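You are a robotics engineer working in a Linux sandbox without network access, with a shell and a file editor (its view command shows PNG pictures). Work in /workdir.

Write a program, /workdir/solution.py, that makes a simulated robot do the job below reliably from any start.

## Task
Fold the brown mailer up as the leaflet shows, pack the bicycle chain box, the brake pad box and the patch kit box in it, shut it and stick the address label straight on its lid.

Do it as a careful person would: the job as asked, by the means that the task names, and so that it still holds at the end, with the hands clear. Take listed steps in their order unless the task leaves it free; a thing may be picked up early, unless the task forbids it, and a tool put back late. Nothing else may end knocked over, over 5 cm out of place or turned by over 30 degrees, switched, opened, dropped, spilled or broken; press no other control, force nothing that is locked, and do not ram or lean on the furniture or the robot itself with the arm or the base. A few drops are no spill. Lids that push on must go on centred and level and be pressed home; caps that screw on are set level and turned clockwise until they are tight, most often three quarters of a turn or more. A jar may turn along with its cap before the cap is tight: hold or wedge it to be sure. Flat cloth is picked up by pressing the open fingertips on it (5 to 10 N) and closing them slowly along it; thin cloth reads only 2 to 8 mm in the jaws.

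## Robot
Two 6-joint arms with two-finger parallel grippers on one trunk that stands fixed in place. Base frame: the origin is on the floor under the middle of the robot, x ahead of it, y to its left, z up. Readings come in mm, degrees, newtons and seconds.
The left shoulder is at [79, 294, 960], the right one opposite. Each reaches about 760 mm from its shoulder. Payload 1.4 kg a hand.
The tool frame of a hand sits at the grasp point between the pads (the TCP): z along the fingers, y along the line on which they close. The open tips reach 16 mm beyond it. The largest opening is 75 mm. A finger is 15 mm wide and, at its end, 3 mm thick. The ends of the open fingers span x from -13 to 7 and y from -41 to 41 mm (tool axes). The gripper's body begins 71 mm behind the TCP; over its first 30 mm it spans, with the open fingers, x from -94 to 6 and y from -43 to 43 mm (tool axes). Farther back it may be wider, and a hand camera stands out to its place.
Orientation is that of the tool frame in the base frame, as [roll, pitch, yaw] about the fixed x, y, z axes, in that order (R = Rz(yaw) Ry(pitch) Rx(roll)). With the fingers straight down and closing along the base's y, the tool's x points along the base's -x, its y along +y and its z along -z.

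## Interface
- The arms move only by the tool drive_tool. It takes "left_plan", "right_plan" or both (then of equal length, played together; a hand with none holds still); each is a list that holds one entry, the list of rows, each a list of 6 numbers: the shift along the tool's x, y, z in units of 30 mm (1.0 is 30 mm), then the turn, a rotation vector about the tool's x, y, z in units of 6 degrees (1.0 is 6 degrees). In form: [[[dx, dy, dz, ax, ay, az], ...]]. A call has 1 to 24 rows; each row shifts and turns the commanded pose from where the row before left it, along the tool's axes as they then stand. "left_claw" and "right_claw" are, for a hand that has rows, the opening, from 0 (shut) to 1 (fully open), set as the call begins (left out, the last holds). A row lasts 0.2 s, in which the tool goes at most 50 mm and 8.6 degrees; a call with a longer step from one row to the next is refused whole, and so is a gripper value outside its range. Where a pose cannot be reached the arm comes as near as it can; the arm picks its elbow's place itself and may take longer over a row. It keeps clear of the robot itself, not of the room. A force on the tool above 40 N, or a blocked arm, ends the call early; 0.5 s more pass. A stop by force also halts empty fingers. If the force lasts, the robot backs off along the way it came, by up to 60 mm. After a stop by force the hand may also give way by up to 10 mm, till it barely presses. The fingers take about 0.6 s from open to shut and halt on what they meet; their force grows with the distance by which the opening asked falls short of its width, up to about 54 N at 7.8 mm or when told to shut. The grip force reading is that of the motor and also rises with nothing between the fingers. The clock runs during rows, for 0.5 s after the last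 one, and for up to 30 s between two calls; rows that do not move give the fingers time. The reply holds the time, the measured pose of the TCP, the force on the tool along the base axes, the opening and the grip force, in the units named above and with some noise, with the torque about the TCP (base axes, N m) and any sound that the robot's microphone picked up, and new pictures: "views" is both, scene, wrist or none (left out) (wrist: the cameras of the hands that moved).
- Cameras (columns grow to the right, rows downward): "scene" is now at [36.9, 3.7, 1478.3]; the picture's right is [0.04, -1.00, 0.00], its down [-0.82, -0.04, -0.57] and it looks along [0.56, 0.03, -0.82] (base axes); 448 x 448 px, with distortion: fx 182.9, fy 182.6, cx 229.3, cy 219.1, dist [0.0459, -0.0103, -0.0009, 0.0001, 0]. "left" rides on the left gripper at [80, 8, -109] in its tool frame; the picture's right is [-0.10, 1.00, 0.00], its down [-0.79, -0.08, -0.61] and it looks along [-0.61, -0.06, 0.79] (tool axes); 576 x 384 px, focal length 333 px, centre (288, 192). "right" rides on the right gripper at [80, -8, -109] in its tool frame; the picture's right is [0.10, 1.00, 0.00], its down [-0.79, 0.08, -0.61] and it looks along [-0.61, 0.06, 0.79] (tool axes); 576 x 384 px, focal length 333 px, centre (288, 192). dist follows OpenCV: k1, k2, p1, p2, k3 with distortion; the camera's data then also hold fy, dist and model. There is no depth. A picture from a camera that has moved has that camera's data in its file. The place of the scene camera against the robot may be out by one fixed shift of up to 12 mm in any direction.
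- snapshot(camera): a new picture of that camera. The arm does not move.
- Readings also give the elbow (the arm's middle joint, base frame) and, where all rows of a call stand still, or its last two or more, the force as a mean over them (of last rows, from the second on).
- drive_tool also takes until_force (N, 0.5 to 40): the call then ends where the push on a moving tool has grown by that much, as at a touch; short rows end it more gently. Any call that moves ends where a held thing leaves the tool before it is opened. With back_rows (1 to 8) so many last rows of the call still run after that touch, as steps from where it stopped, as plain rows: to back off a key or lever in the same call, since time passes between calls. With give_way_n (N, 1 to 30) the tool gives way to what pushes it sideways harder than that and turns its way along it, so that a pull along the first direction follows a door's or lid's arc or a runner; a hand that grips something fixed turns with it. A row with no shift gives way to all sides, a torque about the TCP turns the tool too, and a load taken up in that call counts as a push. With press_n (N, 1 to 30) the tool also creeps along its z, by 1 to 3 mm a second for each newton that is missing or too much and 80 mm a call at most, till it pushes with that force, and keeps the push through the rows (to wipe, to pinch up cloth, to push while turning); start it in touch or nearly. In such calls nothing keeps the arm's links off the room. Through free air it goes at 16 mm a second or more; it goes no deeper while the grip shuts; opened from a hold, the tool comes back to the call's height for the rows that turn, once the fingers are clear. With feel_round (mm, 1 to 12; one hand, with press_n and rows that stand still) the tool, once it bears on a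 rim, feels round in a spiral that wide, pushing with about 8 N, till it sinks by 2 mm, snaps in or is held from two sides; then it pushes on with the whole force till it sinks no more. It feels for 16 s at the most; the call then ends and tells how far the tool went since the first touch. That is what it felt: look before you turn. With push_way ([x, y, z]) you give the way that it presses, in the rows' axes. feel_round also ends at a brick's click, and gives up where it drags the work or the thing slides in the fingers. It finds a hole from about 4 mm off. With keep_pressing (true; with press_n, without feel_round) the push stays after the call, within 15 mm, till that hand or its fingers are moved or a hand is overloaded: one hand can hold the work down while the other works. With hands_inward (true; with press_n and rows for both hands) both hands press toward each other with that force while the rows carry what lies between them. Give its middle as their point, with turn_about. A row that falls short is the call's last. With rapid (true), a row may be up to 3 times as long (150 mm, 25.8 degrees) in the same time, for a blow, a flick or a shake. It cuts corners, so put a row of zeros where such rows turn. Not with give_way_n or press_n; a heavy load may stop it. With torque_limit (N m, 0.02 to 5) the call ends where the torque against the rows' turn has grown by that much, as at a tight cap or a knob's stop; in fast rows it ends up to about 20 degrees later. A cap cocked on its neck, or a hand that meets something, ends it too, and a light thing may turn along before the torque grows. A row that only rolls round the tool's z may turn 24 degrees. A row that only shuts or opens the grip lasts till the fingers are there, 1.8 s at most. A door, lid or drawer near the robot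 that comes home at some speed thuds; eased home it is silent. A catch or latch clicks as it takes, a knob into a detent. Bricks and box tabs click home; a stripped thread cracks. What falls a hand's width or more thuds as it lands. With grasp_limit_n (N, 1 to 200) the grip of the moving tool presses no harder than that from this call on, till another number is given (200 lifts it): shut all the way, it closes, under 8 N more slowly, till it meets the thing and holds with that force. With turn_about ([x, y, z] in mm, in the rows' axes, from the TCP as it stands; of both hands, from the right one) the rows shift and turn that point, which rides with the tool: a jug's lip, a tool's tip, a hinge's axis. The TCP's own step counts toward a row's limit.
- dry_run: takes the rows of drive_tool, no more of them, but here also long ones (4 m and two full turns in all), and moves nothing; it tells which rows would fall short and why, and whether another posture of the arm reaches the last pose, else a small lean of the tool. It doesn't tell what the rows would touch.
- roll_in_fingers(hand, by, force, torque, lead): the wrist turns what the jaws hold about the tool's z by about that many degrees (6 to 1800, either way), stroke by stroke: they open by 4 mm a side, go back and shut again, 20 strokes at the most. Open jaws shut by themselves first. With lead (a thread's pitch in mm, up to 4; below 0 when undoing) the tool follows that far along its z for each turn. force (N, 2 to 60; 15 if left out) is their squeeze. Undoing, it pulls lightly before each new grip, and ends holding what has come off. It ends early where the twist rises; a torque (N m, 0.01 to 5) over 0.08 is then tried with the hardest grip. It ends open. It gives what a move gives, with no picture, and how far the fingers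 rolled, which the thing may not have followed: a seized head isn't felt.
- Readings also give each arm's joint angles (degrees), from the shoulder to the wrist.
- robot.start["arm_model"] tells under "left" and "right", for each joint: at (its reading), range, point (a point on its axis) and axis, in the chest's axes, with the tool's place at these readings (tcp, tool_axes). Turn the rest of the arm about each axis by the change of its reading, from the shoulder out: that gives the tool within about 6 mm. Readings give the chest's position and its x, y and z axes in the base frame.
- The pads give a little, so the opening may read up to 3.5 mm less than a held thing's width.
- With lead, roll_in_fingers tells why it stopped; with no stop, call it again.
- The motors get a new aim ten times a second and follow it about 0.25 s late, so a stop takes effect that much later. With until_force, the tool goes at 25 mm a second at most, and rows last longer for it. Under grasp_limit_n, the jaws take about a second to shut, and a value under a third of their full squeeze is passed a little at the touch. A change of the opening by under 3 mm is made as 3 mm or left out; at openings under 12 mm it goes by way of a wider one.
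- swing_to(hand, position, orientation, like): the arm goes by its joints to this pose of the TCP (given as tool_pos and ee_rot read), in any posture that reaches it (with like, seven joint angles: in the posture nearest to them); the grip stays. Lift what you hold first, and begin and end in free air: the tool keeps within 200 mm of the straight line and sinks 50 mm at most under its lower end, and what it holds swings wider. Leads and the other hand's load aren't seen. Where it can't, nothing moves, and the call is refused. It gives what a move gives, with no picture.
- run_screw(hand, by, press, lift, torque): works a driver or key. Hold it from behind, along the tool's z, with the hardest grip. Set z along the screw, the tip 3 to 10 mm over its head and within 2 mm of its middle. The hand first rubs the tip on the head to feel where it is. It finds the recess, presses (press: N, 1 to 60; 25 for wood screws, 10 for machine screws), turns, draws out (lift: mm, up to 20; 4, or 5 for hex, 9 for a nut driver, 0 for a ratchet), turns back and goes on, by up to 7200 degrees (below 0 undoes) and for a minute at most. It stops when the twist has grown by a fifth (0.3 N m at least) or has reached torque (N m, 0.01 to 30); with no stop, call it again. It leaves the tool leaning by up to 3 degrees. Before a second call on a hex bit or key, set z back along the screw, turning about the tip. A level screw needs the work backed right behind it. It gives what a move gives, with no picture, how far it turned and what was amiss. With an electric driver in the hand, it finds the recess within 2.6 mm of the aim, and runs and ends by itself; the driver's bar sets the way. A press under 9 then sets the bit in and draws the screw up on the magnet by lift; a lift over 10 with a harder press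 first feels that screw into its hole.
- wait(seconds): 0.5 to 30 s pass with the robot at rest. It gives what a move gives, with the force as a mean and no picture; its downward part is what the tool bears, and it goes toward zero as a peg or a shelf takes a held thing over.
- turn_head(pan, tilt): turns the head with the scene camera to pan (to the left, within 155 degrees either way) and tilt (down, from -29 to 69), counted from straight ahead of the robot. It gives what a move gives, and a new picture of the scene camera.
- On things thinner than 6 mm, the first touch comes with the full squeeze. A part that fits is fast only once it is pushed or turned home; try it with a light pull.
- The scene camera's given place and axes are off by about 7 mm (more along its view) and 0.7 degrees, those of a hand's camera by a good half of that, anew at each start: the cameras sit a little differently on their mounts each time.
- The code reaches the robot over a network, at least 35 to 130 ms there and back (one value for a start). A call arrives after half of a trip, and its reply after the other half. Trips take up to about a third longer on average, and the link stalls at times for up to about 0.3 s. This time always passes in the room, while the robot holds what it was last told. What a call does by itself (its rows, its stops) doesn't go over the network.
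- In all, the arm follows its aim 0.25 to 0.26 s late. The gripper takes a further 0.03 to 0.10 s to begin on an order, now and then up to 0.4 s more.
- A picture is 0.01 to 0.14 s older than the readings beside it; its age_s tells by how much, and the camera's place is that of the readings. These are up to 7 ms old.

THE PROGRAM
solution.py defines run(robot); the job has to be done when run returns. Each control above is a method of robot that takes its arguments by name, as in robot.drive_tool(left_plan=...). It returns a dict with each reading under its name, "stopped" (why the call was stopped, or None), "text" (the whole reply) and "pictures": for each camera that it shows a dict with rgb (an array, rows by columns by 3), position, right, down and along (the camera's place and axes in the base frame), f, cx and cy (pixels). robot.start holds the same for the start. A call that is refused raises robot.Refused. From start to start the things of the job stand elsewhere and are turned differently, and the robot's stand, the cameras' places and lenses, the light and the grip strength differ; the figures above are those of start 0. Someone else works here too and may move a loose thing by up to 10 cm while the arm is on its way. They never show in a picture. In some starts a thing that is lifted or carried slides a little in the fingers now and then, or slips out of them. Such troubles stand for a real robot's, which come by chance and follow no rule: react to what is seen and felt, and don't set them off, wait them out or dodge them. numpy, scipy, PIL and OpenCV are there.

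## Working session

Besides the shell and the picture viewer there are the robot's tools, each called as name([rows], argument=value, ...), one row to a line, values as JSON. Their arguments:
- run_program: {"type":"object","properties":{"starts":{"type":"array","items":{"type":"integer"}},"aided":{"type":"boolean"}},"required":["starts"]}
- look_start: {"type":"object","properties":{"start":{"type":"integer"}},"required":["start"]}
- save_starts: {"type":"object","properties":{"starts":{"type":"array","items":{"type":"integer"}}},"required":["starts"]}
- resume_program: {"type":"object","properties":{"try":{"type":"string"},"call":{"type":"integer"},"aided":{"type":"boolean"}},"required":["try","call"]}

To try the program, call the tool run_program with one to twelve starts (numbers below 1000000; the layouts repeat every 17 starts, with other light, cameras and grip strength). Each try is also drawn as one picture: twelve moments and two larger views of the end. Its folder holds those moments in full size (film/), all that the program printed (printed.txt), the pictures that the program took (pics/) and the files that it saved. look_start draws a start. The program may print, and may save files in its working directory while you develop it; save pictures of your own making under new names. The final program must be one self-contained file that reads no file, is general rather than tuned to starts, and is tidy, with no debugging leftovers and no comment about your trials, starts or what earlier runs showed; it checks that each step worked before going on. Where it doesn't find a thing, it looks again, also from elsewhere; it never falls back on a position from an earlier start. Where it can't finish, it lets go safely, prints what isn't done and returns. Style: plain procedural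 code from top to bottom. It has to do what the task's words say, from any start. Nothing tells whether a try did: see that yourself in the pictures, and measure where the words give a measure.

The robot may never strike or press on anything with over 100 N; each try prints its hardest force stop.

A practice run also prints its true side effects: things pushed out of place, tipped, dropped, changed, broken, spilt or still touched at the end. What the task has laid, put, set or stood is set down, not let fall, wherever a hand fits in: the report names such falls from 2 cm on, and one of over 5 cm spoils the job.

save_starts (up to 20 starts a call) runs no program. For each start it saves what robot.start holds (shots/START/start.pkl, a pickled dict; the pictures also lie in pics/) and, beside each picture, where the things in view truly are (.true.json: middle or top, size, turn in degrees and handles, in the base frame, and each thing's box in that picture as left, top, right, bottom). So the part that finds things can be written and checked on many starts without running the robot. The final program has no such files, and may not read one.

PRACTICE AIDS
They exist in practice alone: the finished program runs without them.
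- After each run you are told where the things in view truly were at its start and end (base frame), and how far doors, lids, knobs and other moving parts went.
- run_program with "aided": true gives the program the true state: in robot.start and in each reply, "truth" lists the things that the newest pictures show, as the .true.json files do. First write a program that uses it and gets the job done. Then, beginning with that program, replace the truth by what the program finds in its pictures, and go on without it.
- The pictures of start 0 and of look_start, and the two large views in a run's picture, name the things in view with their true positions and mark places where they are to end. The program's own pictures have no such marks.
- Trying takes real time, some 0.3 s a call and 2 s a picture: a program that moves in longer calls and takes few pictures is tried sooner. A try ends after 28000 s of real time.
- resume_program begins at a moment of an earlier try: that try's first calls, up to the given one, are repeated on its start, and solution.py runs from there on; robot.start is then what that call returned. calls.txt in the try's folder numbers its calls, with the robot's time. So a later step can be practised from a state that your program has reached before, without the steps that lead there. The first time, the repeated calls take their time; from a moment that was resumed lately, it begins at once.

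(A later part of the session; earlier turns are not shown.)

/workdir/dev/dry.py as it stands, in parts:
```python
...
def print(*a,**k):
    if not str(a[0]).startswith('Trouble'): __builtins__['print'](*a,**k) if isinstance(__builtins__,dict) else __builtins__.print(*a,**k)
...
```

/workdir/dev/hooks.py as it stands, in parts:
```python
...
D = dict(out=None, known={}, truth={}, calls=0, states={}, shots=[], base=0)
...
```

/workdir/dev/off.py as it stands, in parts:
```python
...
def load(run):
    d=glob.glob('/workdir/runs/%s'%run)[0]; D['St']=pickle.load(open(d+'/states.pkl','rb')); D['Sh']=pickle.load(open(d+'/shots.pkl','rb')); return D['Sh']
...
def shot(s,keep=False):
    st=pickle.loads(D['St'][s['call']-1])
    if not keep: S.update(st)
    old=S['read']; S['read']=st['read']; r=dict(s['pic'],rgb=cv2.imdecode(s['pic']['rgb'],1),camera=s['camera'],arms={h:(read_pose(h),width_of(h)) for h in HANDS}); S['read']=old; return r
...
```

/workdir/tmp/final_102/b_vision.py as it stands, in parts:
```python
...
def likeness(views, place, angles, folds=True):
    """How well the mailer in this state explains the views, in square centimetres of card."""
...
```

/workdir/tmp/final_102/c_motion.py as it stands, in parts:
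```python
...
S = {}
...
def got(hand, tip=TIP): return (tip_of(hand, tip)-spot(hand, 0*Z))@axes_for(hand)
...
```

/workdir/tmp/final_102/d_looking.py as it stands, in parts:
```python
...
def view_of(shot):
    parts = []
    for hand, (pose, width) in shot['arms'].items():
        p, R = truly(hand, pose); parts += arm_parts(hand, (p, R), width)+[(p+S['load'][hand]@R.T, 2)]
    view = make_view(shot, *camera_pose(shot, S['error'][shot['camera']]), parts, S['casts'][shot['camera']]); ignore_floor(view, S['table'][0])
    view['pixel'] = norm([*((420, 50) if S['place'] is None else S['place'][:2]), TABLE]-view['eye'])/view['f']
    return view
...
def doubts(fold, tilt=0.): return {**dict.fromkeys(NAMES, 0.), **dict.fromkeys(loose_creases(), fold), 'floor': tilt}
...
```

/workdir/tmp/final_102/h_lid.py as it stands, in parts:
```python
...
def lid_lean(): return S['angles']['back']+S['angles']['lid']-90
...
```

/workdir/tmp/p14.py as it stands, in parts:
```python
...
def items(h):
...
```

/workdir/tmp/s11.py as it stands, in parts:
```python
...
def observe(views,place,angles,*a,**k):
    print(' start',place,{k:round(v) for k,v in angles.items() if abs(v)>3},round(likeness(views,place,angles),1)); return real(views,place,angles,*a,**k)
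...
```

View /workdir/tmp/a.png

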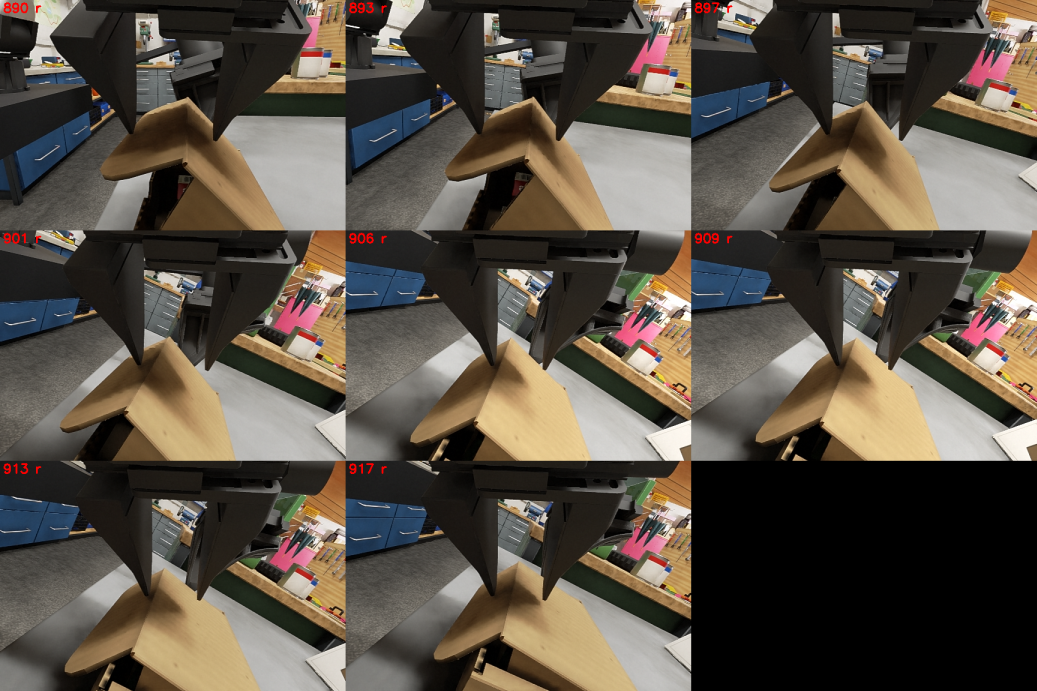

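```bash
cd /workdir && cat > tmp/s12.py <<'E'
exec(open('/workdir/dev/off.py').read())
ST=[(2,47),(8,47),(18,47),(30,47),(31,48),(38,64),(43,80),(48,95),(53,107),(57,114),(62,113),(67,108)]
def watch(view,lid,tuck):
    best=max(({**S['angles'],'lid':lid+a,'tuck':tuck+b} for a in (-8,-4,0,4) for b in (-8,0,8,16)),key=lambda t: likeness([view],S['place'],t))
    return observe([view],S['place'],best,(3,3,2),{**doubts(1.),'lid':5,'tuck':8,'right wing':3},(16,12,9,6,4,3),.6)
for run in sys.argv[1:]:
    Sh=load(run); L=open('/workdir/runs/%s/out.txt'%run).read().split('\n'); calls=[int(l.split()[0]) for l in L if '@shut' in l][:12]; out=''; keep=False
    for c,(l,t) in zip(calls,ST):
        s=[s for s in Sh if s['call']==c][0]; sh=shot(s,keep); tp=[x for x in s['truth'] if x['name']=='brown mailer'][0]; true=np.array([*tp['centre'][:2],tp['yaw']])
        if not keep: gauge=S['place']-true; t0=true; g0=got('right'); keep=True; ang0=dict(S['angles'])
        if l<31 or l>57: continue
        S['read']=pickle.loads(D['St'][c-1])['read']; S['angles']=dict(ang0); v=view_of(sh); share,n=watch(v,l,t)
        # shift of the box against the hand, at the hand: truly and as seen
        st=pickle.loads(D['St'][c-1]); old=dict(S); S.update(st); before=got('right'); S['place']=st['place']+true-t0; truly_=got('right'); S.update(old); seen=got('right')
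        out+=' | %.2f y%+.0f/%+.0f z%+.0f l%+.0f t%+.0f'%(share,(seen-before)[1],(truly_-before)[1],(seen-before)[2],lid_lean()-s['known']['l']-s['known']['bw']+90,S['angles']['tuck']-s['known']['tf'])
    print(run[:3],run[-3:],out,flush=True)
E
python3 tmp/s12.py 102_start300 102_start301 102_start305 102_start307 102_start309 102_start310 > tmp/o1.txt & python3 tmp/s12.py 102_start315 102_start316 101_start301 101_start315 101_start303 101_start311; wait; cat tmp/o1.txt
```

```text
102 315  | 0.86 y+4/+2 z-0 l-0 t+1 | 0.90 y+2/+2 z-0 l+0 t+1 | 0.89 y+1/+2 z-0 l+0 t+1 | 0.89 y+0/+2 z-0 l-0 t+1 | 0.81 y+0/+2 z-0 l-1 t-0 | 0.61 y+3/+2 z-0 l-0 t+0
102 316  | 0.89 y+7/+8 z+0 l+3 t-0 | 0.90 y+8/+8 z+0 l+3 t-0 | 0.88 y+7/+7 z-0 l+3 t+0 | 0.89 y+7/+7 z-0 l+3 t+0 | 0.90 y+8/+7 z-0 l+2 t+1 | 0.76 y+9/+7 z-0 l+2 t-19
101 301  | 0.85 y+6/+5 z+0 l+3 t-1 | 0.89 y+6/+5 z+0 l+3 t-0 | 0.89 y+4/+5 z-0 l+3 t-0 | 0.88 y+4/+5 z-0 l+2 t+1 | 0.86 y+6/+5 z-0 l+2 t+10 | 0.88 y+5/+4 z-0 l+1 t+1
101 315  | 0.87 y+6/+6 z+0 l+3 t+0 | 0.92 y+6/+6 z-0 l+2 t+1 | 0.91 y+4/+6 z-0 l+3 t+1 | 0.89 y+4/+6 z-0 l+2 t+1 | 0.88 y+4/+6 z-0 l+2 t-1 | 0.82 y+4/+6 z-0 l+1 t-1
101 303  | 0.90 y+3/+3 z-0 l+3 t-1 | 0.89 y+4/+3 z-0 l+3 t+1 | 0.90 y+2/+3 z-0 l+3 t+1 | 0.84 y+1/+2 z-0 l+2 t+1 | 0.85 y+1/+2 z-0 l+1 t-1 | 0.58 y+1/+2 z-0 l-57 t-63
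101 311  | 0.89 y+3/+1 z-0 l+3 t+1 | 0.87 y+2/+1 z-0 l+2 t+1 | 0.87 y+1/+1 z-0 l+3 t+1 | 0.89 y+0/+1 z-0 l+1 t+2 | 0.87 y+1/+0 z-0 l+4 t-2 | 0.88 y-0/+0 z-0 l+1 t-1
102 300  | 0.78 y+1/+0 z+0 l+3 t-5 | 0.90 y+2/+0 z-0 l+2 t+0 | 0.88 y+0/+0 z+0 l+2 t-0 | 0.87 y-2/+0 z-0 l+1 t+1 | 0.82 y-2/+0 z-0 l+0 t-4 | 0.64 y+1/+0 z-0 l+1 t-0
102 301  | 0.90 y+2/+1 z-0 l+2 t+1 | 0.86 y+2/+1 z-0 l+2 t-1 | 0.88 y+1/+1 z-0 l+3 t+1 | 0.89 y+1/+1 z-0 l+2 t+1 | 0.80 y+0/+1 z-0 l+2 t-5 | 0.88 y+1/+1 z-0 l+2 t-2
102 305  | 0.89 y+4/+1 z-0 l+0 t+1 | 0.90 y+3/+1 z-0 l+1 t+0 | 0.87 y+1/+1 z-0 l+1 t+1 | 0.86 y+0/+1 z-0 l-0 t+1 | 0.81 y-1/+1 z-0 l-1 t-4 | 0.87 y-1/+1 z-0 l-1 t-2
102 307  | 0.80 y+5/+1 z+0 l+3 t-1 | 0.80 y+5/+1 z+0 l+3 t+0 | 0.78 y+1/+1 z+0 l+3 t-2 | 0.79 y-0/+1 z+0 l+3 t-1 | 0.84 y+0/+1 z+0 l+2 t-4 | 0.86 y+1/+1 z+0 l+2 t+17
102 309  | 0.84 y+6/+6 z+0 l+3 t-0 | 0.89 y+6/+6 z+0 l+3 t+0 | 0.89 y+5/+6 z+0 l+3 t+0 | 0.88 y+5/+6 z+0 l+2 t+0 | 0.82 y+5/+6 z+0 l+2 t-2 | 0.82 y+5/+6 z+0 l+2 t-6
102 310  | 0.86 y+3/+0 z-0 l+3 t-1 | 0.90 y+3/+0 z-0 l+3 t+0 | 0.86 y+0/+0 z-0 l+3 t+1 | 0.85 y+0/+0 z-0 l+2 t+2 | 0.86 y-0/+0 z-0 l+1 t-2 | 0.86 y-1/+0 z-0 l+1 t-1
```

```bash
cd /workdir && for r in runs/088_start2{04,19} runs/101_* runs/102_*; do grep -q " pitch " $r/out.txt && echo "${r#runs/} $(grep -E ' pitch | label [0-9]' $r/out.txt | tail -n +2| sed -E 's/^[0-9]+ //; s/label //; s/ +/ /g; s/\[ /[/' | head -7 | tr '\n' '|') rocks $(grep -c @@rock $r/out.txt)"; done; python3 dev/tr.py 102_start310 1022 1029 | cut -c1-150; sed -n '/^def fit_block/,$p' final/b_vision.py; sed -n '/^def viewpoint/,/^def fit_camera/p' final/d_looking.py | head -11;  sed -n '/^def look_at/,$p' final/d_looking.py
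```

```text
088_start204 pitch 28 15.3 |0.26 [-26.1 -32.4 -85.7] 44.4 |0.41 [-19.9 -14.1 0.1] 0.00 |0.40 [-19.7 -14.7 0.2] 0.00 | rocks 0
088_start219 pitch 28 13.4 |0.75 [0.1 5.6 3.9] 30.2 |0.74 [4.9 -1. -1.1] 34.9 |0.72 [1.3 -0.6 -0.3] 34.5 |0.89 [1.7 -4.6 -0.9] 0.00 |0.92 [1.9 -5. -1.1] 0.00 | rocks 0
101_start302 pitch 28 14.3 |0.74 [2.5 2.9 1.7] 30.0 |0.76 [-0.6 -1.2 0.3] 25.0 |0.74 [4.7 -5.6 0.6] 0.00 |0.94 [1. -1. -0.6] 0.00 | rocks 4
101_start303 pitch 28 23.6 |0.71 [-1.7 6.7 3.9] 21.3 |0.70 [0.3 -1.3 -1.2] 21.7 |0.70 [1.3 -0.6 0.4] 22.3 |0.86 [5.4 -2.8 1.3] 0.00 |0.85 [6.3 -3.7 1.4] 0.00 | rocks 8
101_start304 pitch 28 13.2 |0.78 [2.4 6.6 1.7] 30.0 |0.76 [2.4 -1. -0.1] 30.7 |0.92 [2.6 -3.4 -1. ] 0.00 |0.96 [2.5 -3.5 -0.8] 0.00 | rocks 6
101_start305 pitch 28 15.1 |0.67 [1.3 -1.6 -4. ] 3.4 |0.71 [0.6 0.7 0. ] 3.9 |0.99 [-0.5 -0.9 0. ] 0.00 |0.98 [-0.9 -1.7 0.1] 0.00 | rocks 7
101_start306 pitch 28 28.9 |0.70 [-1.3 9.5 3.2] 29.4 |0.70 [2.5 -1.3 -1.1] 30.4 |0.72 [0.3 -1.1 0.1] 30.1 |0.83 [3.4 -6.2 -0.4] 0.00 |0.85 [3.5 -7.5 -0.3] 0.00 | rocks 6
101_start308 pitch 28 22.8 |0.67 [1. 3.9 -0.4] 30.2 |0.70 [-0.4 1.3 0. ] 30.4 |0.76 [6.7 -3.5 -0.8] 0.00 |0.73 [6.9 -4.6 -0.4] 0.00 | rocks 6
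101_start311 pitch 28 28.9 |0.79 [3. -1.1 -3.2] 20.5 |0.79 [1. -0.7 -0.4] 20.1 |0.94 [1.2 -1.9 -1.3] 0.00 |0.92 [3. -3.6 -1. ] 0.00 | rocks 7
101_start313 pitch 40 7.1 |0.76 [2.6 9.3 10.5] 29.8 |0.68 [3.5 -2.4 -3. ] 31.9 |0.69 [-0.3 1.1 1.6] 32.8 |0.66 [1.9 1.9 -1. ] 33.8 |0.85 [-0.3 -0.1 -1.8] 0.00 |0.94 [-0.7 -1.8 -2. ] 0.00 | rocks 8
102_start301 pitch 28 22.8 |0.71 [-0.8 3.9 -1.7] 30.7 |0.73 [-0.5 1.3 0.8] 29.7 |0.87 [6.4 -4.2 -0.1] 0.00 |0.87 [6.1 -5.4 0.1] 0.00 | rocks 10
102_start302 pitch 28 14.4 |0.71 [4.2 -0.6 1.6] 15.5 |0.71 [0.7 -0.5 1.2] 14.8 |0.71 [-0.7 0.4 -1.5] 16.2 |0.70 [-0.6 0.8 0.8] 17.7 | rocks 4
102_start307 pitch 46 8.2 |0.68 [3.6 11.7 16.2] 30.0 |0.53 [10.6 -10.1 4.2] 35.2 |0.44 [-19. 17.6 -3.2] 14.8 | rocks 10
102_start309 pitch 28 28.9 |0.29 [-12. -5.1 89.1] 0.00 |0.35 [-14.6 -24.2 -88.4] 0.00 |0.35 [-14.6 -24.8 -88.9] 0.00 | rocks 14
102_start310 pitch 28 28.9 |0.74 [0.5 -0.7 -4.2] 17.8 |0.77 [-1.4 0.5 -0.2] 15.2 |0.91 [-0.6 -3.2 0.2] 0.00 |0.92 [-2.2 -3.2 0.6] 0.00 |0.90 [-1.1 -4.2 0.7] 0.00 | rocks 1
102_start315 pitch 28 15.2 |0.75 [0.6 0.8 -2.9] 19.8 |0.73 [1.4 -0.8 0.2] 18.8 |0.84 [0.4 -0.2 -0.2] 0.00 |0.86 [0.5 -1.4 0. ] 0.00 | rocks 2
1022 L [62 -5 52] aim [ 82 -14 10] F[ 0 0 -17] w0 R [33 0 67] aim [27 0 67] F[ 0 0 -1] w0 gap 91 t1640
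1023 L [62 -5 52] aim [ 82 -14 10] F[ 0 0 -18] w0 R [27 -1 66] aim [20 0 68] F[-2 3 -1] w0 gap 84 t1641
1024 L [62 -5 52] aim [ 82 -14 10] F[ -1 -1 -17] w0 R [26 1 67] aim [20 1 69] F[-2 2 0] w0 gap 84 t1642
1025 L [62 -5 52] aim [ 82 -14 10] F[ 0 0 -16] w0 R [26 1 68] aim [21 0 69] F[ 3 -3 0] w0 gap 84 t1642
1026 L [62 -5 52] aim [ 82 -14 10] F[ 0 1 -15] w0 R [13 2 56] aim [44 -9 24] F[ 4 -3 -6] w0 gap 70 t1648
1027 L [62 -5 52] aim [ 82 -14 10] F[ 1 0 -16] w0 R [60 -9 55] aim [ 14 -20 34] F[-14 1 -13] w0 gap 116 t1654
1028 L [58 -7 58] aim [58 -7 58] F[ 0 -1 0] w0 R [36 -9 60] aim [36 -9 60] F[ 1 0 -1] w0 gap 88 t1655
1029 L [61 -6 56] aim [58 -7 58] F[ 0 0 -1] w0 R [36 -8 60] aim [36 -9 60] F[-1 -1 0] w0 gap 91 t1656
def fit_block(view, guess, size, base, contrast, known=False):
    """Searches round a guess, closely if it is known well, for a block that stands at the height base.

    Returns its place and the share of its outline found."""
    points, normals = rectangle(size); place = np.array([*guess[:2], guess[2]*known]); pixel = norm([*guess[:2], base]-view['eye'])/view['f']
    for step, turns, gap in ((6, np.arange(0, 180, 10), 6), (2, np.arange(-12, 13, 3), 3), (.7, np.arange(-4, 5), 1.5))[known:]:
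        shifts = np.arange(-4, 5)*step; gap = max(gap, 1.3*pixel); trials = place+np.stack(np.meshgrid(shifts, shifts, turns), -1).reshape(-1, 3)
        R = Rotation.from_euler('z', trials[:, 2:], degrees=True).as_matrix().transpose(0, 2, 1); rim = points@R+(trials*[1, 1, 0])[:, None]; out = normals@R
        rim[..., 2] = base+size[2]*(((view['eye']-rim)*out).sum(2) < 0); inner = project(view, rim-gap*out); outer = project(view, rim+gap*out)
        seen = sample(view['open'], inner, 0)*sample(view['open'], outer, 0); scores = (contrast(inner, outer)*seen).sum(1)/(.6*seen.sum(1)+.4*len(points)); best = trials[scores.argmax()]
        weights = np.exp((scores-scores.max())/.02)*(abs(trials-best) <= [2*step, 2*step, 10]).all(1); place = weights@trials/weights.sum()
    return place, scores.max()
def peaks_of(values, points, width):
    """The three points round which a square of this many samples holds the most."""
    values = cv2.blur(values.astype(np.float32), (width, width)); peaks = []
    while len(peaks) < 3 and values.max() > .03:
        distance = np.linalg.norm(points-points.reshape(-1, 3)[values.argmax()], axis=2)
        peaks.append(points[(values > .8*values.max()) & (distance < 50)].mean(0)); values[distance < 90] = 0
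    return peaks
def best_of(fits): return max(fits, key=lambda fit: fit[1], default=(None, 0))
def box_contrast(view, channel):
    """A function that tells how far a box's colour or its white stripe ends between pairs of pixels."""
    colour = tint(view, channel)*view['open']
    def contrast(inner, outer):
        white = (sample(view['shade'], inner)-sample(view['shade'], outer))/.15
        return np.maximum(sample(colour, inner), white.clip(0, .9)*(sample(view['brown'], inner) < .05))-sample(colour, outer)
    return contrast
def spot_box(view, channel, size, points):
    """A coloured box on the table among the points: its place and the share of its outline found."""
    peaks = peaks_of(sample(tint(view, channel)*view['open'], project(view, points)), points, 14)
    return best_of(fit_block(view, peak, size, TABLE, box_contrast(view, channel)) for peak in peaks)
def spot_label(view, size, points):
    """The white label on its dark dispenser among the points: its place and the share of its outline found."""
    pixels = project(view, points); shade = sample(view['shade'], pixels); free = sample(view['open'], pixels, 0)
    if free.sum() < 100: return None, 0
    level = np.percentile(shade[free > 0], 70); dark = cv2.blur((shade < level-.45)*free, (40, 40))
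    white = (shade > level-.05)*free*(sample(view['brown'], pixels) < .06)*np.minimum(dark*3, 1)
    def contrast(inner, outer): return ((sample(view['shade'], inner)-sample(view['shade'], outer))/.5).clip(-1, 1)
    near = cv2.blur(white.astype(np.float32), (14, 14))*(1-cv2.blur((shade > level-.2)*1., (34, 34)))
    return best_of(fit_block(view, peak, size, points[0, 0, 2], contrast) for peak in peaks_of(near, points, 3))
def viewpoint(hand, target, yaw, pitch, roll, distance):
    """A pose whose camera sees the target beside the fingers. The hand leans and turns more where it needs the room."""
    options = []; blocks = fixed_blocks(); other = other_arm(hand)
    for aside in (0, 15, 30, 45):
        for more in (0, 5, 10, 15, 20, 25, 30, -5, -10, -15, -20):
            R = rot_z(-SIDE[hand]*(yaw+aside))@rot_y(-pitch-more)@rot_x(SIDE[hand]*roll)@DOWN
            p = target-R@(unit([-.42, 0, .9])*distance+CAMERA_MOUNT[hand][0]); pose = (np.array([p[0], p[1], max(p[2], target[2]+60)]), R); arm = beads(hand, pose, 75)
            options.append((min(reach(hand, pose), distance_to(blocks, *arm)/5, gap_between(arm, other)/4), pose))
            if options[-1][0] >= 6: return pose
    return max(options, key=lambda option: option[0])[1]
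def fit_camera_mount(hand, shots):
def look_at(hand, name):
    """Measures a box or the label from close by."""
    for attempt, (yaw, distance) in enumerate(((0, 290), (25, 330), (0, 310), (-25, 330), (10, 350))):
        if attempt == 2: find_things([name])
        place = S['things'][name]; height = LABEL_HEIGHT if name == 'label' else TABLE+15; heading = -SIDE[hand]*atan(place[1]-300*SIDE[hand], place[0]-60)
        travel(hand, viewpoint(hand, np.array([*place[:2], height]), heading+yaw, 15 if name == 'label' else 0, 0, distance), 0)
        seen, share = spot_thing(name, view_of(shoot(hand)), place); LOG('look at', name, seen, share)
        if share > (.6 if name == 'label' else .4): keep_thing(name, seen)
        if share > (.75 if name == 'label' else .6) and norm((seen-place)[:2]) < 45: return S['things'][name]
    require(False, 'the '+name+' could not be measured')
```

```bash
cd /workdir && cat > tmp/s13.py <<'E'
exec(open('/workdir/dev/off.py').read())
data=[]
for run in sorted(glob.glob('/workdir/runs/10[12]_*')):
    name=run.split('/')[-1]; L=open(run+'/out.txt').read().split('\n'); calls=[int(l.split()[0]) for l in L if re.match(r'\d+ label ',l) and not l.strip().endswith(' 0.00')]
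    if not calls: continue
    Sh=load(name)
    for c in calls:
        s=[s for s in Sh if s['call']==c][0]; T={t['name']:t for t in s['truth']}; sh=shot(s); data.append((name,c,sh,{k:v for k,v in S.items()},T))
        if name[-3:] in('307','313','306','305'): t=T['address label']; m=T['brown mailer']; print(name,c,{k:v for k,v in t.items() if k not in('name','box')},m['yaw'],m['centre'])
pickle.dump(data,open('/workdir/tmp/labels.pkl','wb'))
E
python3 tmp/s13.py | cut -c1-250
```

```text
101_start305 1037 {'centre': [393.0, 70.0, 841.0], 'size': [85.0, 60.0, 0.0], 'yaw': -96.0, 'tilt': 4, 'foot_top_z': [835.0, 846.0]} -92.0 [392.0, 93.0, 751.0]
101_start305 1043 {'centre': [392.0, 73.0, 841.0], 'size': [85.0, 60.0, 0.0], 'yaw': -92.0, 'tilt': 4, 'foot_top_z': [835.0, 846.0]} -92.0 [392.0, 93.0, 751.0]
101_start306 935 {'centre': [403.0, 56.0, 830.0], 'size': [85.0, 60.0, 0.0], 'yaw': -89.0, 'tilt': 34, 'foot_top_z': [812.0, 847.0]} -91.0 [403.0, 70.0, 751.0]
101_start306 940 {'centre': [405.0, 45.0, 830.0], 'size': [85.0, 60.0, 0.0], 'yaw': -92.0, 'tilt': 33, 'foot_top_z': [813.0, 847.0]} -91.0 [403.0, 70.0, 751.0]
101_start306 946 {'centre': [403.0, 45.0, 829.0], 'size': [85.0, 60.0, 0.0], 'yaw': -91.0, 'tilt': 34, 'foot_top_z': [812.0, 847.0]} -91.0 [403.0, 70.0, 751.0]
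101_start313 1025 {'centre': [409.0, 68.0, 826.0], 'size': [85.0, 60.0, 0.0], 'yaw': -81.0, 'tilt': 33, 'foot_top_z': [807.0, 845.0]} -89.0 [407.0, 81.0, 751.0]
101_start313 1031 {'centre': [406.0, 59.0, 825.0], 'size': [85.0, 60.0, 0.0], 'yaw': -92.0, 'tilt': 32, 'foot_top_z': [807.0, 843.0]} -89.0 [407.0, 81.0, 751.0]
101_start313 1037 {'centre': [402.0, 62.0, 826.0], 'size': [85.0, 60.0, 0.0], 'yaw': -89.0, 'tilt': 33, 'foot_top_z': [807.0, 844.0]} -89.0 [407.0, 81.0, 751.0]
101_start313 1043 {'centre': [403.0, 63.0, 826.0], 'size': [85.0, 60.0, 0.0], 'yaw': -90.0, 'tilt': 33, 'foot_top_z': [807.0, 845.0]} -89.0 [407.0, 81.0, 751.0]
102_start307 1030 {'centre': [412.0, 70.0, 828.0], 'size': [85.0, 60.0, 0.0], 'yaw': -81.0, 'tilt': 32, 'foot_top_z': [807.0, 848.0]} -94.0 [409.0, 80.0, 751.0]
102_start307 1036 {'centre': [408.0, 57.0, 828.0], 'size': [85.0, 60.0, 0.0], 'yaw': -98.0, 'tilt': 34, 'foot_top_z': [807.0, 849.0]} -94.0 [409.0, 80.0, 751.0]
102_start307 1041 {'centre': [398.0, 69.0, 827.0], 'size': [85.0, 60.0, 0.0], 'yaw': -102.0, 'tilt': 33, 'foot_top_z': [806.0, 848.0]} -94.0 [409.0, 80.0, 751.0]
```

```bash
cd /workdir && wc -l final/*.py && cat final/h_lid.py && cat mk.sh && cat dev/f2.py && cat dev/x1.py
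```

```text
   107 final/a_geometry.py
   203 final/b_vision.py
   187 final/c_motion.py
   180 final/d_looking.py
   167 final/e_walls.py
   144 final/f_sides.py
   119 final/g_boxes.py
    59 final/h_lid.py
    78 final/i_label.py
    76 final/j_main.py
  1320 total
#: The lid: its wings, its tuck flap, and shutting it. Leans are counted from upright toward the front
WING_LEANS = [(0, 0, 55, 9), (60, 0, 55, 7), (100, -20, 52, 15), (135, -32, 45, 32), (165, -40, 32, 48)]
SHUTTING = ((38, 64, 9, 38), (43, 80, 13, 37), (48, 95, 18, 36), (53, 107, 24, 34), (57, 114, 28, 33), (62, 113, 30, 31), (67, 108, 30, 27), (72, 104, 30, 22), (76, 101, 30, 17))
def leant(a): return np.array([0, -sin(a), cos(a)])
def lid_lean(): return S['angles']['back']+S['angles']['lid']-90
def lid_crease(): return CREASES['back']+54.8*rising('back', S['angles']['back'])
def fold_wing(hand):
    def behind(a):
        lean = lid_lean(); inward = leant(lean+90); outside = sin(a)*X-cos(a)*inward; R = lean_from(WING_LEANS, hand, a)
        return put(hand, lid_crease()+77*X+43.7*leant(lean)+36*(cos(a)*X+sin(a)*inward)+(4*cos(a)-.8)*inward+1.5*outside, R, nose(hand, R, -outside))
    bring_to(S['stages']['work'], 25, 7); hold_wall(OTHER[hand]); first = min(S['angles'][hand+' wing']-30, 30)
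    travel(hand, backed(behind(first), 50), 0); sight(hand); go(hand, behind(first), step=12); settle(hand, behind(first))
    for a in np.arange(160, first+20, -15)[::-1]:
        track(hand, behind(a), step=6, limit=10); arrive(hand, behind(a), 4, 2, limit=10)
    arrive(hand, behind(160), 2); LOG('@wing', hand); pause(2)
    ease(hand, *[behind(a) for a in (135, 110, 85)], step=10); go(hand, behind(65), backed(behind(65), 55))
    expect({hand+' wing': 92}); park(hand); leave_wall(OTHER[hand]); look()
def bend_tuck():
    """Pinches the tuck flap near its crease and bends it forward."""
    hand = 'right'; most = 86; rest = S['angles']['tuck']
    def pinching(a):
        along = leant(lid_lean()+a)
        return put(hand, lid_crease()+28*X+95*leant(lid_lean())+9*along, facing(hand, -along-X, X))
    bring_to(S['stages']['work'], 14, 5); hold_wall('left'); travel(hand, backed(pinching(rest), 70), 50); sight(hand); settle(hand, backed(pinching(rest), 70))
    go(hand, pinching(rest), step=12); settle(hand, pinching(rest)); grip(hand, 0, 5, grasp_limit_n=25)
    track(hand, *[pinching(a) for a in np.linspace(rest, most, 8)[1:]], twist=6, limit=6); arrive(hand, pinching(most), 2, 2, limit=6); LOG('@tuck', hand); pause(2)
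    ease(hand, pinching(most-15), pinching(.56*most), twist=6, rest=1); relax(hand); grip(hand, 30, 3); withdraw(hand, 65)
    expect({'tuck': 48}); park(hand); leave_wall('left'); look()
def hold_top(hand):
    """Presses on the top of a side wall, clear of the closing lid."""
    R = side_hand(hand, 24, 20); tip = finger(hand, R, 2.6, X)+6*X
    def above(z): return put(hand, (85, -8, z), R, tip)
    travel(hand, above(80), 0); sight(hand); go(hand, above(64), rest=1); settle(hand, above(63))
    go(hand, pushing(hand, moved(above(58), sag(hand)*[1, 1, 0]), -3*Z, tip), step=3, rest=2)
    go(hand, pushing(hand, pose_of(hand), -18*Z, tip), step=6, rest=2); S['held'][hand] = moved(above(60), way(hand, 2*X)); LOG('@on top', hand, tip)
def behind_lid(hand, lean, below, slant, width):
    """The rear fingertip on the lid, this far below the tuck's crease. Returns the pose and the opening."""
    R = facing(hand, -cos(38)*leant(slant)-sin(38)*X, X); point = lid_crease()+12*X+(95-below)*leant(lean)+3.2*leant(lean-90)
    return put(hand, point, R, finger(hand, R, width, leant(slant-90))+5*X), width
def astride(hand, lean, tuck, below, along):
    """The same with the front fingertip on the tuck flap, which it bends to the angle tuck."""
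    span = along*leant(lean+tuck)+3.2*leant(lean+tuck-90)+below*leant(lean)-3.2*leant(lean-90)
    return behind_lid(hand, lean, below, atan(-span[2], -span[1]), norm(span)-3.4)
def lid_stages(hand):
    """The poses and openings that shut the lid. One that has been down before gives way easily, so its tuck flap is then bent in first."""
    rest = lid_lean()
    if rest > 30: stages = [astride(hand, rest-1, tuck, 26, 45) for tuck in np.linspace(S['angles']['tuck']-6, 106, 5)]
    else: stages = [behind_lid(hand, rest-8, 12, -10, 75)]+[behind_lid(hand, lean, 11-lean/10, -12-lean/5, 75) for lean in (2, 12, 22, 32) if lean > rest-8]+[behind_lid(hand, 34, 8, -18, 46)]
    return stages+[astride(hand, *stage) for stage in SHUTTING[4*int(rest > 30):]]+[behind_lid(hand, lean, below, 16, 71) for lean, below in ((78, 27), (83, 24), (88, 22))]
def shut_lid():
    """Lowers the lid with one finger while the other steers the tuck flap in behind the front wall."""
    bring_to(S['stages']['work'], 25, 7); hand = 'right'; hold_top('left'); pose, width = lid_stages(hand)[0]
    travel(hand, moved(pose, way(hand, (35, 0, 42))), width); sight(hand); (pose, width), *stages = lid_stages(hand); go(hand, pose, step=12); settle(hand, pose)
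    for goal, opening in stages:
        count = int(abs(opening-width)/9)+1
        for share in np.arange(1, count+1)/count: track(hand, between(pose, goal, share), claw=width+(opening-width)*share, step=7, limit=9)
        arrive(hand, goal, 2.5, 2, limit=9); pose, width = goal, opening; LOG('@shut', hand)
    go(hand, pushing(hand, behind_lid(hand, 90, 22, 16, 71)[0], -7*Z), step=5, rest=4); go(hand, pose, moved(pose, 10*Z), step=4, rest=2); go(hand, moved(pose, 70*Z), step=8)
    expect({'lid': 51, 'tuck': 57}); park(hand); release('left'); park('left'); look({'lid': 90, 'tuck': 90})
cd /workdir; cat final/[a-z]_*.py "$@" dev/hooks.py > solution.py; python3 -m py_compile solution.py
def main(robot):
    D['strict']=0; D['tries']=4; job(robot)
def main(robot):
    again(robot,'088_start208',254); fold_ears('right'); fold_ears('left')
```

```bash
cd /workdir && cat final/c_motion.py
```

```text
#: What the program knows, kept in S. A hand's errors are six joint offsets, a turn and a shift of its camera, and a shift of its arm
S = {}
BOXES = {'bicycle chain box': (2, (95, 45, 20)), 'brake pad box': (0, (70, 42, 18)), 'patch kit box': (1, (75, 38, 20))}
LABEL_SIZE = (85, 60, 0)
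LABEL_HEIGHT = 825.5
PARK = {hand: (np.array([230, 300.*SIDE[hand], 960]), rot_z(-30*SIDE[hand])@DOWN) for hand in HANDS}
def require(condition, trouble):
    if not condition: raise RuntimeError(trouble)
def reach(hand, pose):
    """How many degrees a pose leaves to the nearest joint limit, the arm's stretch counted alike; negative if out of reach."""
    q, slack = solve(hand, pose); q = q-S['error'][hand][:6]
    return min(*(q-JOINT_LOW), *(JOINT_HIGH-q), slack/1.5)
def read_pose(hand): return np.array(S['read'][hand+'_tool_pos'], float), Rotation.from_euler('xyz', S['read'][hand+'_ee_rot'], degrees=True).as_matrix()
def width_of(hand): return S['read'][hand+'_width']
def truly(hand, pose, error=None):
    """Where the hand truly is when it reads this pose."""
    error = S['error'][hand] if error is None else error
    return moved(forward(hand, inverse(hand, pose)+error[:6]), error[12:])
def reading_for(hand, pose):
    """The command that takes the hand to this pose, or as near as its joints allow."""
    error = S['error'][hand]; require(reach(hand, pose) > -20, 'the '+hand+' arm cannot reach there')
    return forward(hand, np.clip(inverse(hand, moved(pose, -error[12:]))-error[:6], JOINT_LOW+.5, JOINT_HIGH-.5))
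def pose_of(hand): return truly(hand, read_pose(hand))
def aim_of(hand): return truly(hand, S['command'][hand])
def tip_of(hand, tip=TIP):
    p, R = pose_of(hand)
    return p+R@tip
def with_tip(point, R, tip=TIP): return point-R@tip, R
#: Moving
def note(reply): S['read'] = reply; S['clicks'] += 'click' in reply['text']
def drive(commands, claw=None, **options):
    """Sends the hands through lists of commanded poses, one for each row."""
    count = max(len(poses) for poses in commands.values()); commands = {hand: (poses+poses[-1:]*count)[:count] for hand, poses in commands.items()}
    for first in range(0, count, 24):
        call = dict(options)
        for hand, poses in commands.items():
            poses = [S['command'][hand]]+poses[first:first+24]
            call[hand+'_plan'] = [[np.r_[R.T@(b-a)/30, turn_of(R.T@T)/6].tolist() for (a, R), (b, T) in zip(poses, poses[1:])]]
            if claw is not None and first == 0: call[hand+'_claw'] = float(np.clip(claw/75, 0, 1))
        note(S['robot'].drive_tool(**call))
        if S['read']['stopped']: return carry_on({hand: poses[first:] for hand, poses in commands.items()})
        short = {hand: float(mm) for hand, mm in re.findall(r'(left|right) hand out of reach.*?short by ([\d.]+) mm', S['read']['text'])}; S['astray'].update(short)
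        S['command'].update({hand: poses[first:first+24][-1] if short.get(hand, 0) < 8 else read_pose(hand) for hand, poses in commands.items()})
        require(max(short.values(), default=0) < 8, 'an arm fell short of its pose')
def carry_on(commands):
    """A stop takes both commands back to where the hands are. Where card has only slid from open jaws, the move is finished."""
    stopped = S['read']['stopped']; wanted = S['command']; S['command'] = {hand: read_pose(hand) for hand in HANDS}
    require('held thing' in stopped and not S['carried'], 'the arm was stopped: '+stopped)
    for hand in S['held']: go(hand, truly(hand, wanted[hand]), step=10)
    row = re.search(r'row (\d+)', stopped); row = int(row[1])-1 if row else -1
    drive({hand: rows_through(hand, [truly(hand, pose) for pose in poses[row:]], 10, 5) for hand, poses in commands.items()})
def rows_through(hand, poses, step, twist):
    rows = []; last = aim_of(hand)
    for pose in poses:
        count = math.ceil(max(norm(pose[0]-last[0])/step, norm(turn_of(last[1].T@pose[1]))/twist, 1e-6))
        rows += [reading_for(hand, between(last, pose, (i+1)/count)) for i in range(count)]; last = pose
    return rows
def go(hand, *poses, step=25., twist=7., rest=0, claw=None, **options):
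    """Moves in straight lines through the poses; claw is the opening in mm."""
    rows = rows_through(hand, poses, step, twist)
    drive({hand: rows+rows[-1:]*rest}, claw, **options)
def grip(hand, claw, rows=2, **options): drive({hand: [S['command'][hand]]*rows}, claw, **options)
def pause(seconds): note(S['robot'].wait(seconds=seconds))
def settle(hand, pose):
    """Corrects the command until the soft arm rests at the pose."""
    for _ in range(3):
        p, R = pose_of(hand); aim = aim_of(hand)
        if norm(pose[0]-p) < .8: return
        require(norm(aim[0]-p) < 40, 'something is in the way of the '+hand+' arm')
        go(hand, (aim[0]+pose[0]-p, pose[1]@R.T@aim[1]))
def sag(hand): return aim_of(hand)[0]-pose_of(hand)[0]
def pushing(hand, pose, force, tip=TIP, torque=0*Z):
    """The aim that makes the tip, resting at this pose, push with this force and twist with this torque (N m)."""
    q = inverse(hand, pose); _, points, axes = chain(hand, q)
    bend = np.degrees((axes*(np.cross((pose[0]+pose[1]@tip-points)/1000, force)+torque)).sum(1)/JOINT_STIFFNESS)
    return forward(hand, q+bend+JOINT_STICTION*np.tanh(bend/.2))
def lag(hand): return inverse(hand, S['command'][hand])-inverse(hand, read_pose(hand))
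def track(hand, *poses, limit=16., **options):
    """Follows the poses one by one, leading each by the lag that the load causes, up to about limit newtons."""
    most = np.array([4, 6, 5, 16, 14, 8])
    for pose in poses:
        share = min(1, limit/(norm(S['read'][hand+'_wrist_force'])+1e-9))
        go(hand, forward(hand, inverse(hand, pose)+np.clip(lag(hand)*share, -most, most)), **options)
def arrive(hand, pose, within=1.2, tries=5, **options):
    """Pushes on until the tip has reached the pose."""
    for _ in range(tries):
        if norm(tip_of(hand)-pose[0]-pose[1]@TIP) < within: return
        track(hand, pose, rest=1, **options)
def ease(hand, *poses, **options):
    """Goes through the poses while the lead fades."""
    lead = lag(hand)
    go(hand, *[forward(hand, inverse(hand, pose)+lead*(1-(i+1)/len(poses))) for i, pose in enumerate(poses)], **options)
def relax(hand):
    """Takes the command back to where the hand is, so that it does not jump when it lets go."""
    go(hand, pose_of(hand), step=10, rest=1)
def withdraw(hand, distance): go(hand, backed(aim_of(hand), distance))
#: Keeping clear of things. A block is a rotation, a middle and half its size
def block(place, size, base=TABLE, offset=0.):
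    R = rot_z(place[2])
    return R, np.array([place[0], place[1], base+size[2]/2])+offset*R[:, 1], np.array(size)/2
BODY = [block((0, 0, 0), (160, 160, 1500), 0), block((0, 0, 0), (334, 872, 856), 0), block((60, 290, 0), (128, 76, 986), 0), block((60, -290, 0), (128, 76, 986), 0)]
def mailer_blocks():
    return [(R, R@(outline.max(0)+outline.min(0))/2+t, np.ptp(outline, axis=0)/2+Z*CARD/2) for R, t, outline in zip(*panel_poses(S['place'], S['angles']), OUTLINES)]
def room_blocks():
    """The table, what stands behind and beside it, and the robot's own body."""
    front, right, left = S['table']
    return [block((front+350, (left+right)/2, 0), (700, 950, 100), TABLE-100), block((front+580, (left+right)/2, 0), (200, 950, 400)), block((600, left+170, 0), (1200, 300, 130)), block((600, left+250, 0), (1200, 300, 450)), *BODY]
def dispenser_blocks():
    if 'label' not in S['things']: return []
    return [block(S['things']['label'], (124, 122, 77), offset=53), block(S['things']['label'], (85, 60, 4), LABEL_HEIGHT-2)]
def fixed_blocks(): return room_blocks()+dispenser_blocks()
def box_blocks(but=None): return [block(place, BOXES[name][1]) for name, place in S['things'].items() if name in BOXES and name != but]
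def surroundings(but=None): return fixed_blocks()+box_blocks(but)+(mailer_blocks() if S['place'] is not None else [])
def beads(hand, pose, width):
    """The arm from above its elbow, and what it carries, as points and their radii."""
    *parts, (upper_arm, radius) = arm_parts(hand, pose, width); parts += [(upper_arm[:4], radius), (pose[0]+S['load'][hand]@pose[1].T, 0)]
    return np.vstack([points for points, radius in parts]), np.concatenate([[radius]*len(points) for points, radius in parts])
def other_arm(hand): return beads(OTHER[hand], pose_of(OTHER[hand]), width_of(OTHER[hand]))
def distance_to(blocks, points, radii=0):
    R, middle, half = map(np.array, zip(*blocks)); beyond = abs((points-middle[:, None])@R)-half[:, None]
    return (np.linalg.norm(beyond.clip(0), axis=2)+beyond.max(2).clip(None, 0)-radii).min()
def gap_between(a, b):
    """The room between two sets of beads, with a margin round the arms' links."""
    (points, radii), (others, other_radii) = a, b
    return (cdist(points, others)-(radii+13*(radii > 30))[:, None]-(other_radii+13*(other_radii > 30))).min()
def joint_path(hand, a, b, step, twist):
    """The poses after a on the way to b, with all joints turning evenly."""
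    coarse = [forward(hand, a+(b-a)*share) for share in np.linspace(0, 1, 7)]
    count = math.ceil(6*max(max(norm(q[0]-p[0])/step, norm(turn_of(p[1].T@q[1]))/twist, 1e-3) for p, q in zip(coarse, coarse[1:])))
    return [forward(hand, a+(b-a)*(i+1)/count) for i in range(count)]
def route(hand, goal, width):
    """Joint angles to pass on the way to the goal, chosen to keep clear of everything known."""
    blocks = surroundings(); other = other_arm(hand)
    def cost(a, b):
        arms = [beads(hand, pose, width) for pose in joint_path(hand, a, b, 22, 9)]
        room = np.array([min(distance_to(blocks, *arm), gap_between(arm, other)+4) for arm in arms])
        return (1+np.exp((14-room.clip(-25))/4)).sum(), room.min()
    start = aim_of(hand); ends = [inverse(hand, start), inverse(hand, goal)]
    if cost(*ends)[1] > 18: return ends
    out = np.array([-50, 60*SIDE[hand], 50]); middle = between(start, goal, .5)
    near = [via for pose in (start, goal) for via in (backed(pose, 60), moved(pose, 70*Z), moved(pose, out))]+[moved(middle, 110*Z), moved(middle, 2*out), PARK[hand]]
    far = [moved(pose, out*scale) for pose in (start, goal) for scale in ((0, 0, 3), (0, 2, 1), (2.5, 3, 1.5))]
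    for vias in (near, near+far):
        nodes = ends+[inverse(hand, via) for via in vias if reach(hand, via) > 2]; costs = np.zeros((len(nodes), len(nodes)))
        for i, j in zip(*np.triu_indices(len(nodes), 1)): costs[i, j] = cost(nodes[i], nodes[j])[0]+2
        before = shortest_path(costs, directed=False, indices=1, return_predecessors=True)[1]; path = [0]
        while path[-1] != 1: path.append(before[path[-1]])
        least = min(cost(nodes[i], nodes[j])[1] for i, j in zip(path, path[1:]))
        if least > 4: break
    LOG('route', hand, path, least)
    return [nodes[i] for i in path]
def travel(hand, goal, claw=None):
    """Moves through free air to the goal. The opening is set on the way or, where there is no room for that, at the goal."""
    early = claw is not None and distance_to(surroundings(), *beads(hand, aim_of(hand), claw)) > 25
    nodes = route(hand, goal, claw if early else width_of(hand)); rows = []
    for a, b in zip(nodes, nodes[1:]):
        rows += [reading_for(hand, pose) for pose in joint_path(hand, a, b, 36, 7.5)]; rows.append(rows[-1])
    if early: drive({hand: rows}, claw, grasp_limit_n=200)
    else: drive({hand: rows})
    if claw is not None and abs(claw-width_of(hand)) > 1.5: grip(hand, claw, 3, grasp_limit_n=200)
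def park(*hands):
    """Moves the hands out of the way, and makes sure that the robot holds the command that the program thinks it has."""
    for hand in hands:
        if norm(aim_of(hand)[0]-PARK[hand][0]) > 8: travel(hand, PARK[hand])
        if hand in S['astray'] or norm(sag(hand)) > 14 or norm(turn_of(pose_of(hand)[1].T@aim_of(hand)[1])) > 4:
            p, R = S['command'][hand]; LOG('resync', hand, sag(hand)); S['astray'].discard(hand)
            note(S['robot'].swing_to(hand=hand, position=p.tolist(), orientation=Rotation.from_matrix(R).as_euler('xyz', degrees=True).tolist(), like=S['read'][hand+'_joint angles']))
#: Poses in the mailer's frame, mirrored for the hand
def axes_for(hand, place=None): return rot_z((S['place'] if place is None else place)[2])*[-SIDE[hand], 1, 1]
def way(hand, v): return axes_for(hand)@np.asarray(v, float)
def spot(hand, point): return np.array([*S['place'][:2], TABLE])+way(hand, point)
def put(hand, point, R, tip=TIP): return with_tip(spot(hand, point), R, tip)
def got(hand, tip=TIP): return (tip_of(hand, tip)-spot(hand, 0*Z))@axes_for(hand)
def facing(hand, fingers, camera):
    """The orientation with the fingers along one direction and the camera on the side of another."""
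    z = unit(way(hand, fingers)); y = unit(cross(z, way(hand, camera)))
    return np.array([cross(y, z), y, z]).T
def leaning(hand, yaw, out=0., near=0.):
    """Fingers down, the camera to the front (yaw 0) or outward (yaw 90); then the hand leans outward and to the front."""
    lean = turn([near, out, 0])
    return facing(hand, lean@-Z, lean@[sin(yaw), -cos(yaw), 0])
def finger(hand, R, width, side):
    """The tip, in the tool's frame, of the finger that lies on this side."""
    return TIP+Y*np.sign(R[:, 1]@way(hand, side))*(width/2+1.7)
def nose(hand, R, ahead):
    """The part of the shut fingertips that is foremost in this direction."""
    return TIP+[7, 3, 0]*np.tanh(3*way(hand, ahead)@R)
```

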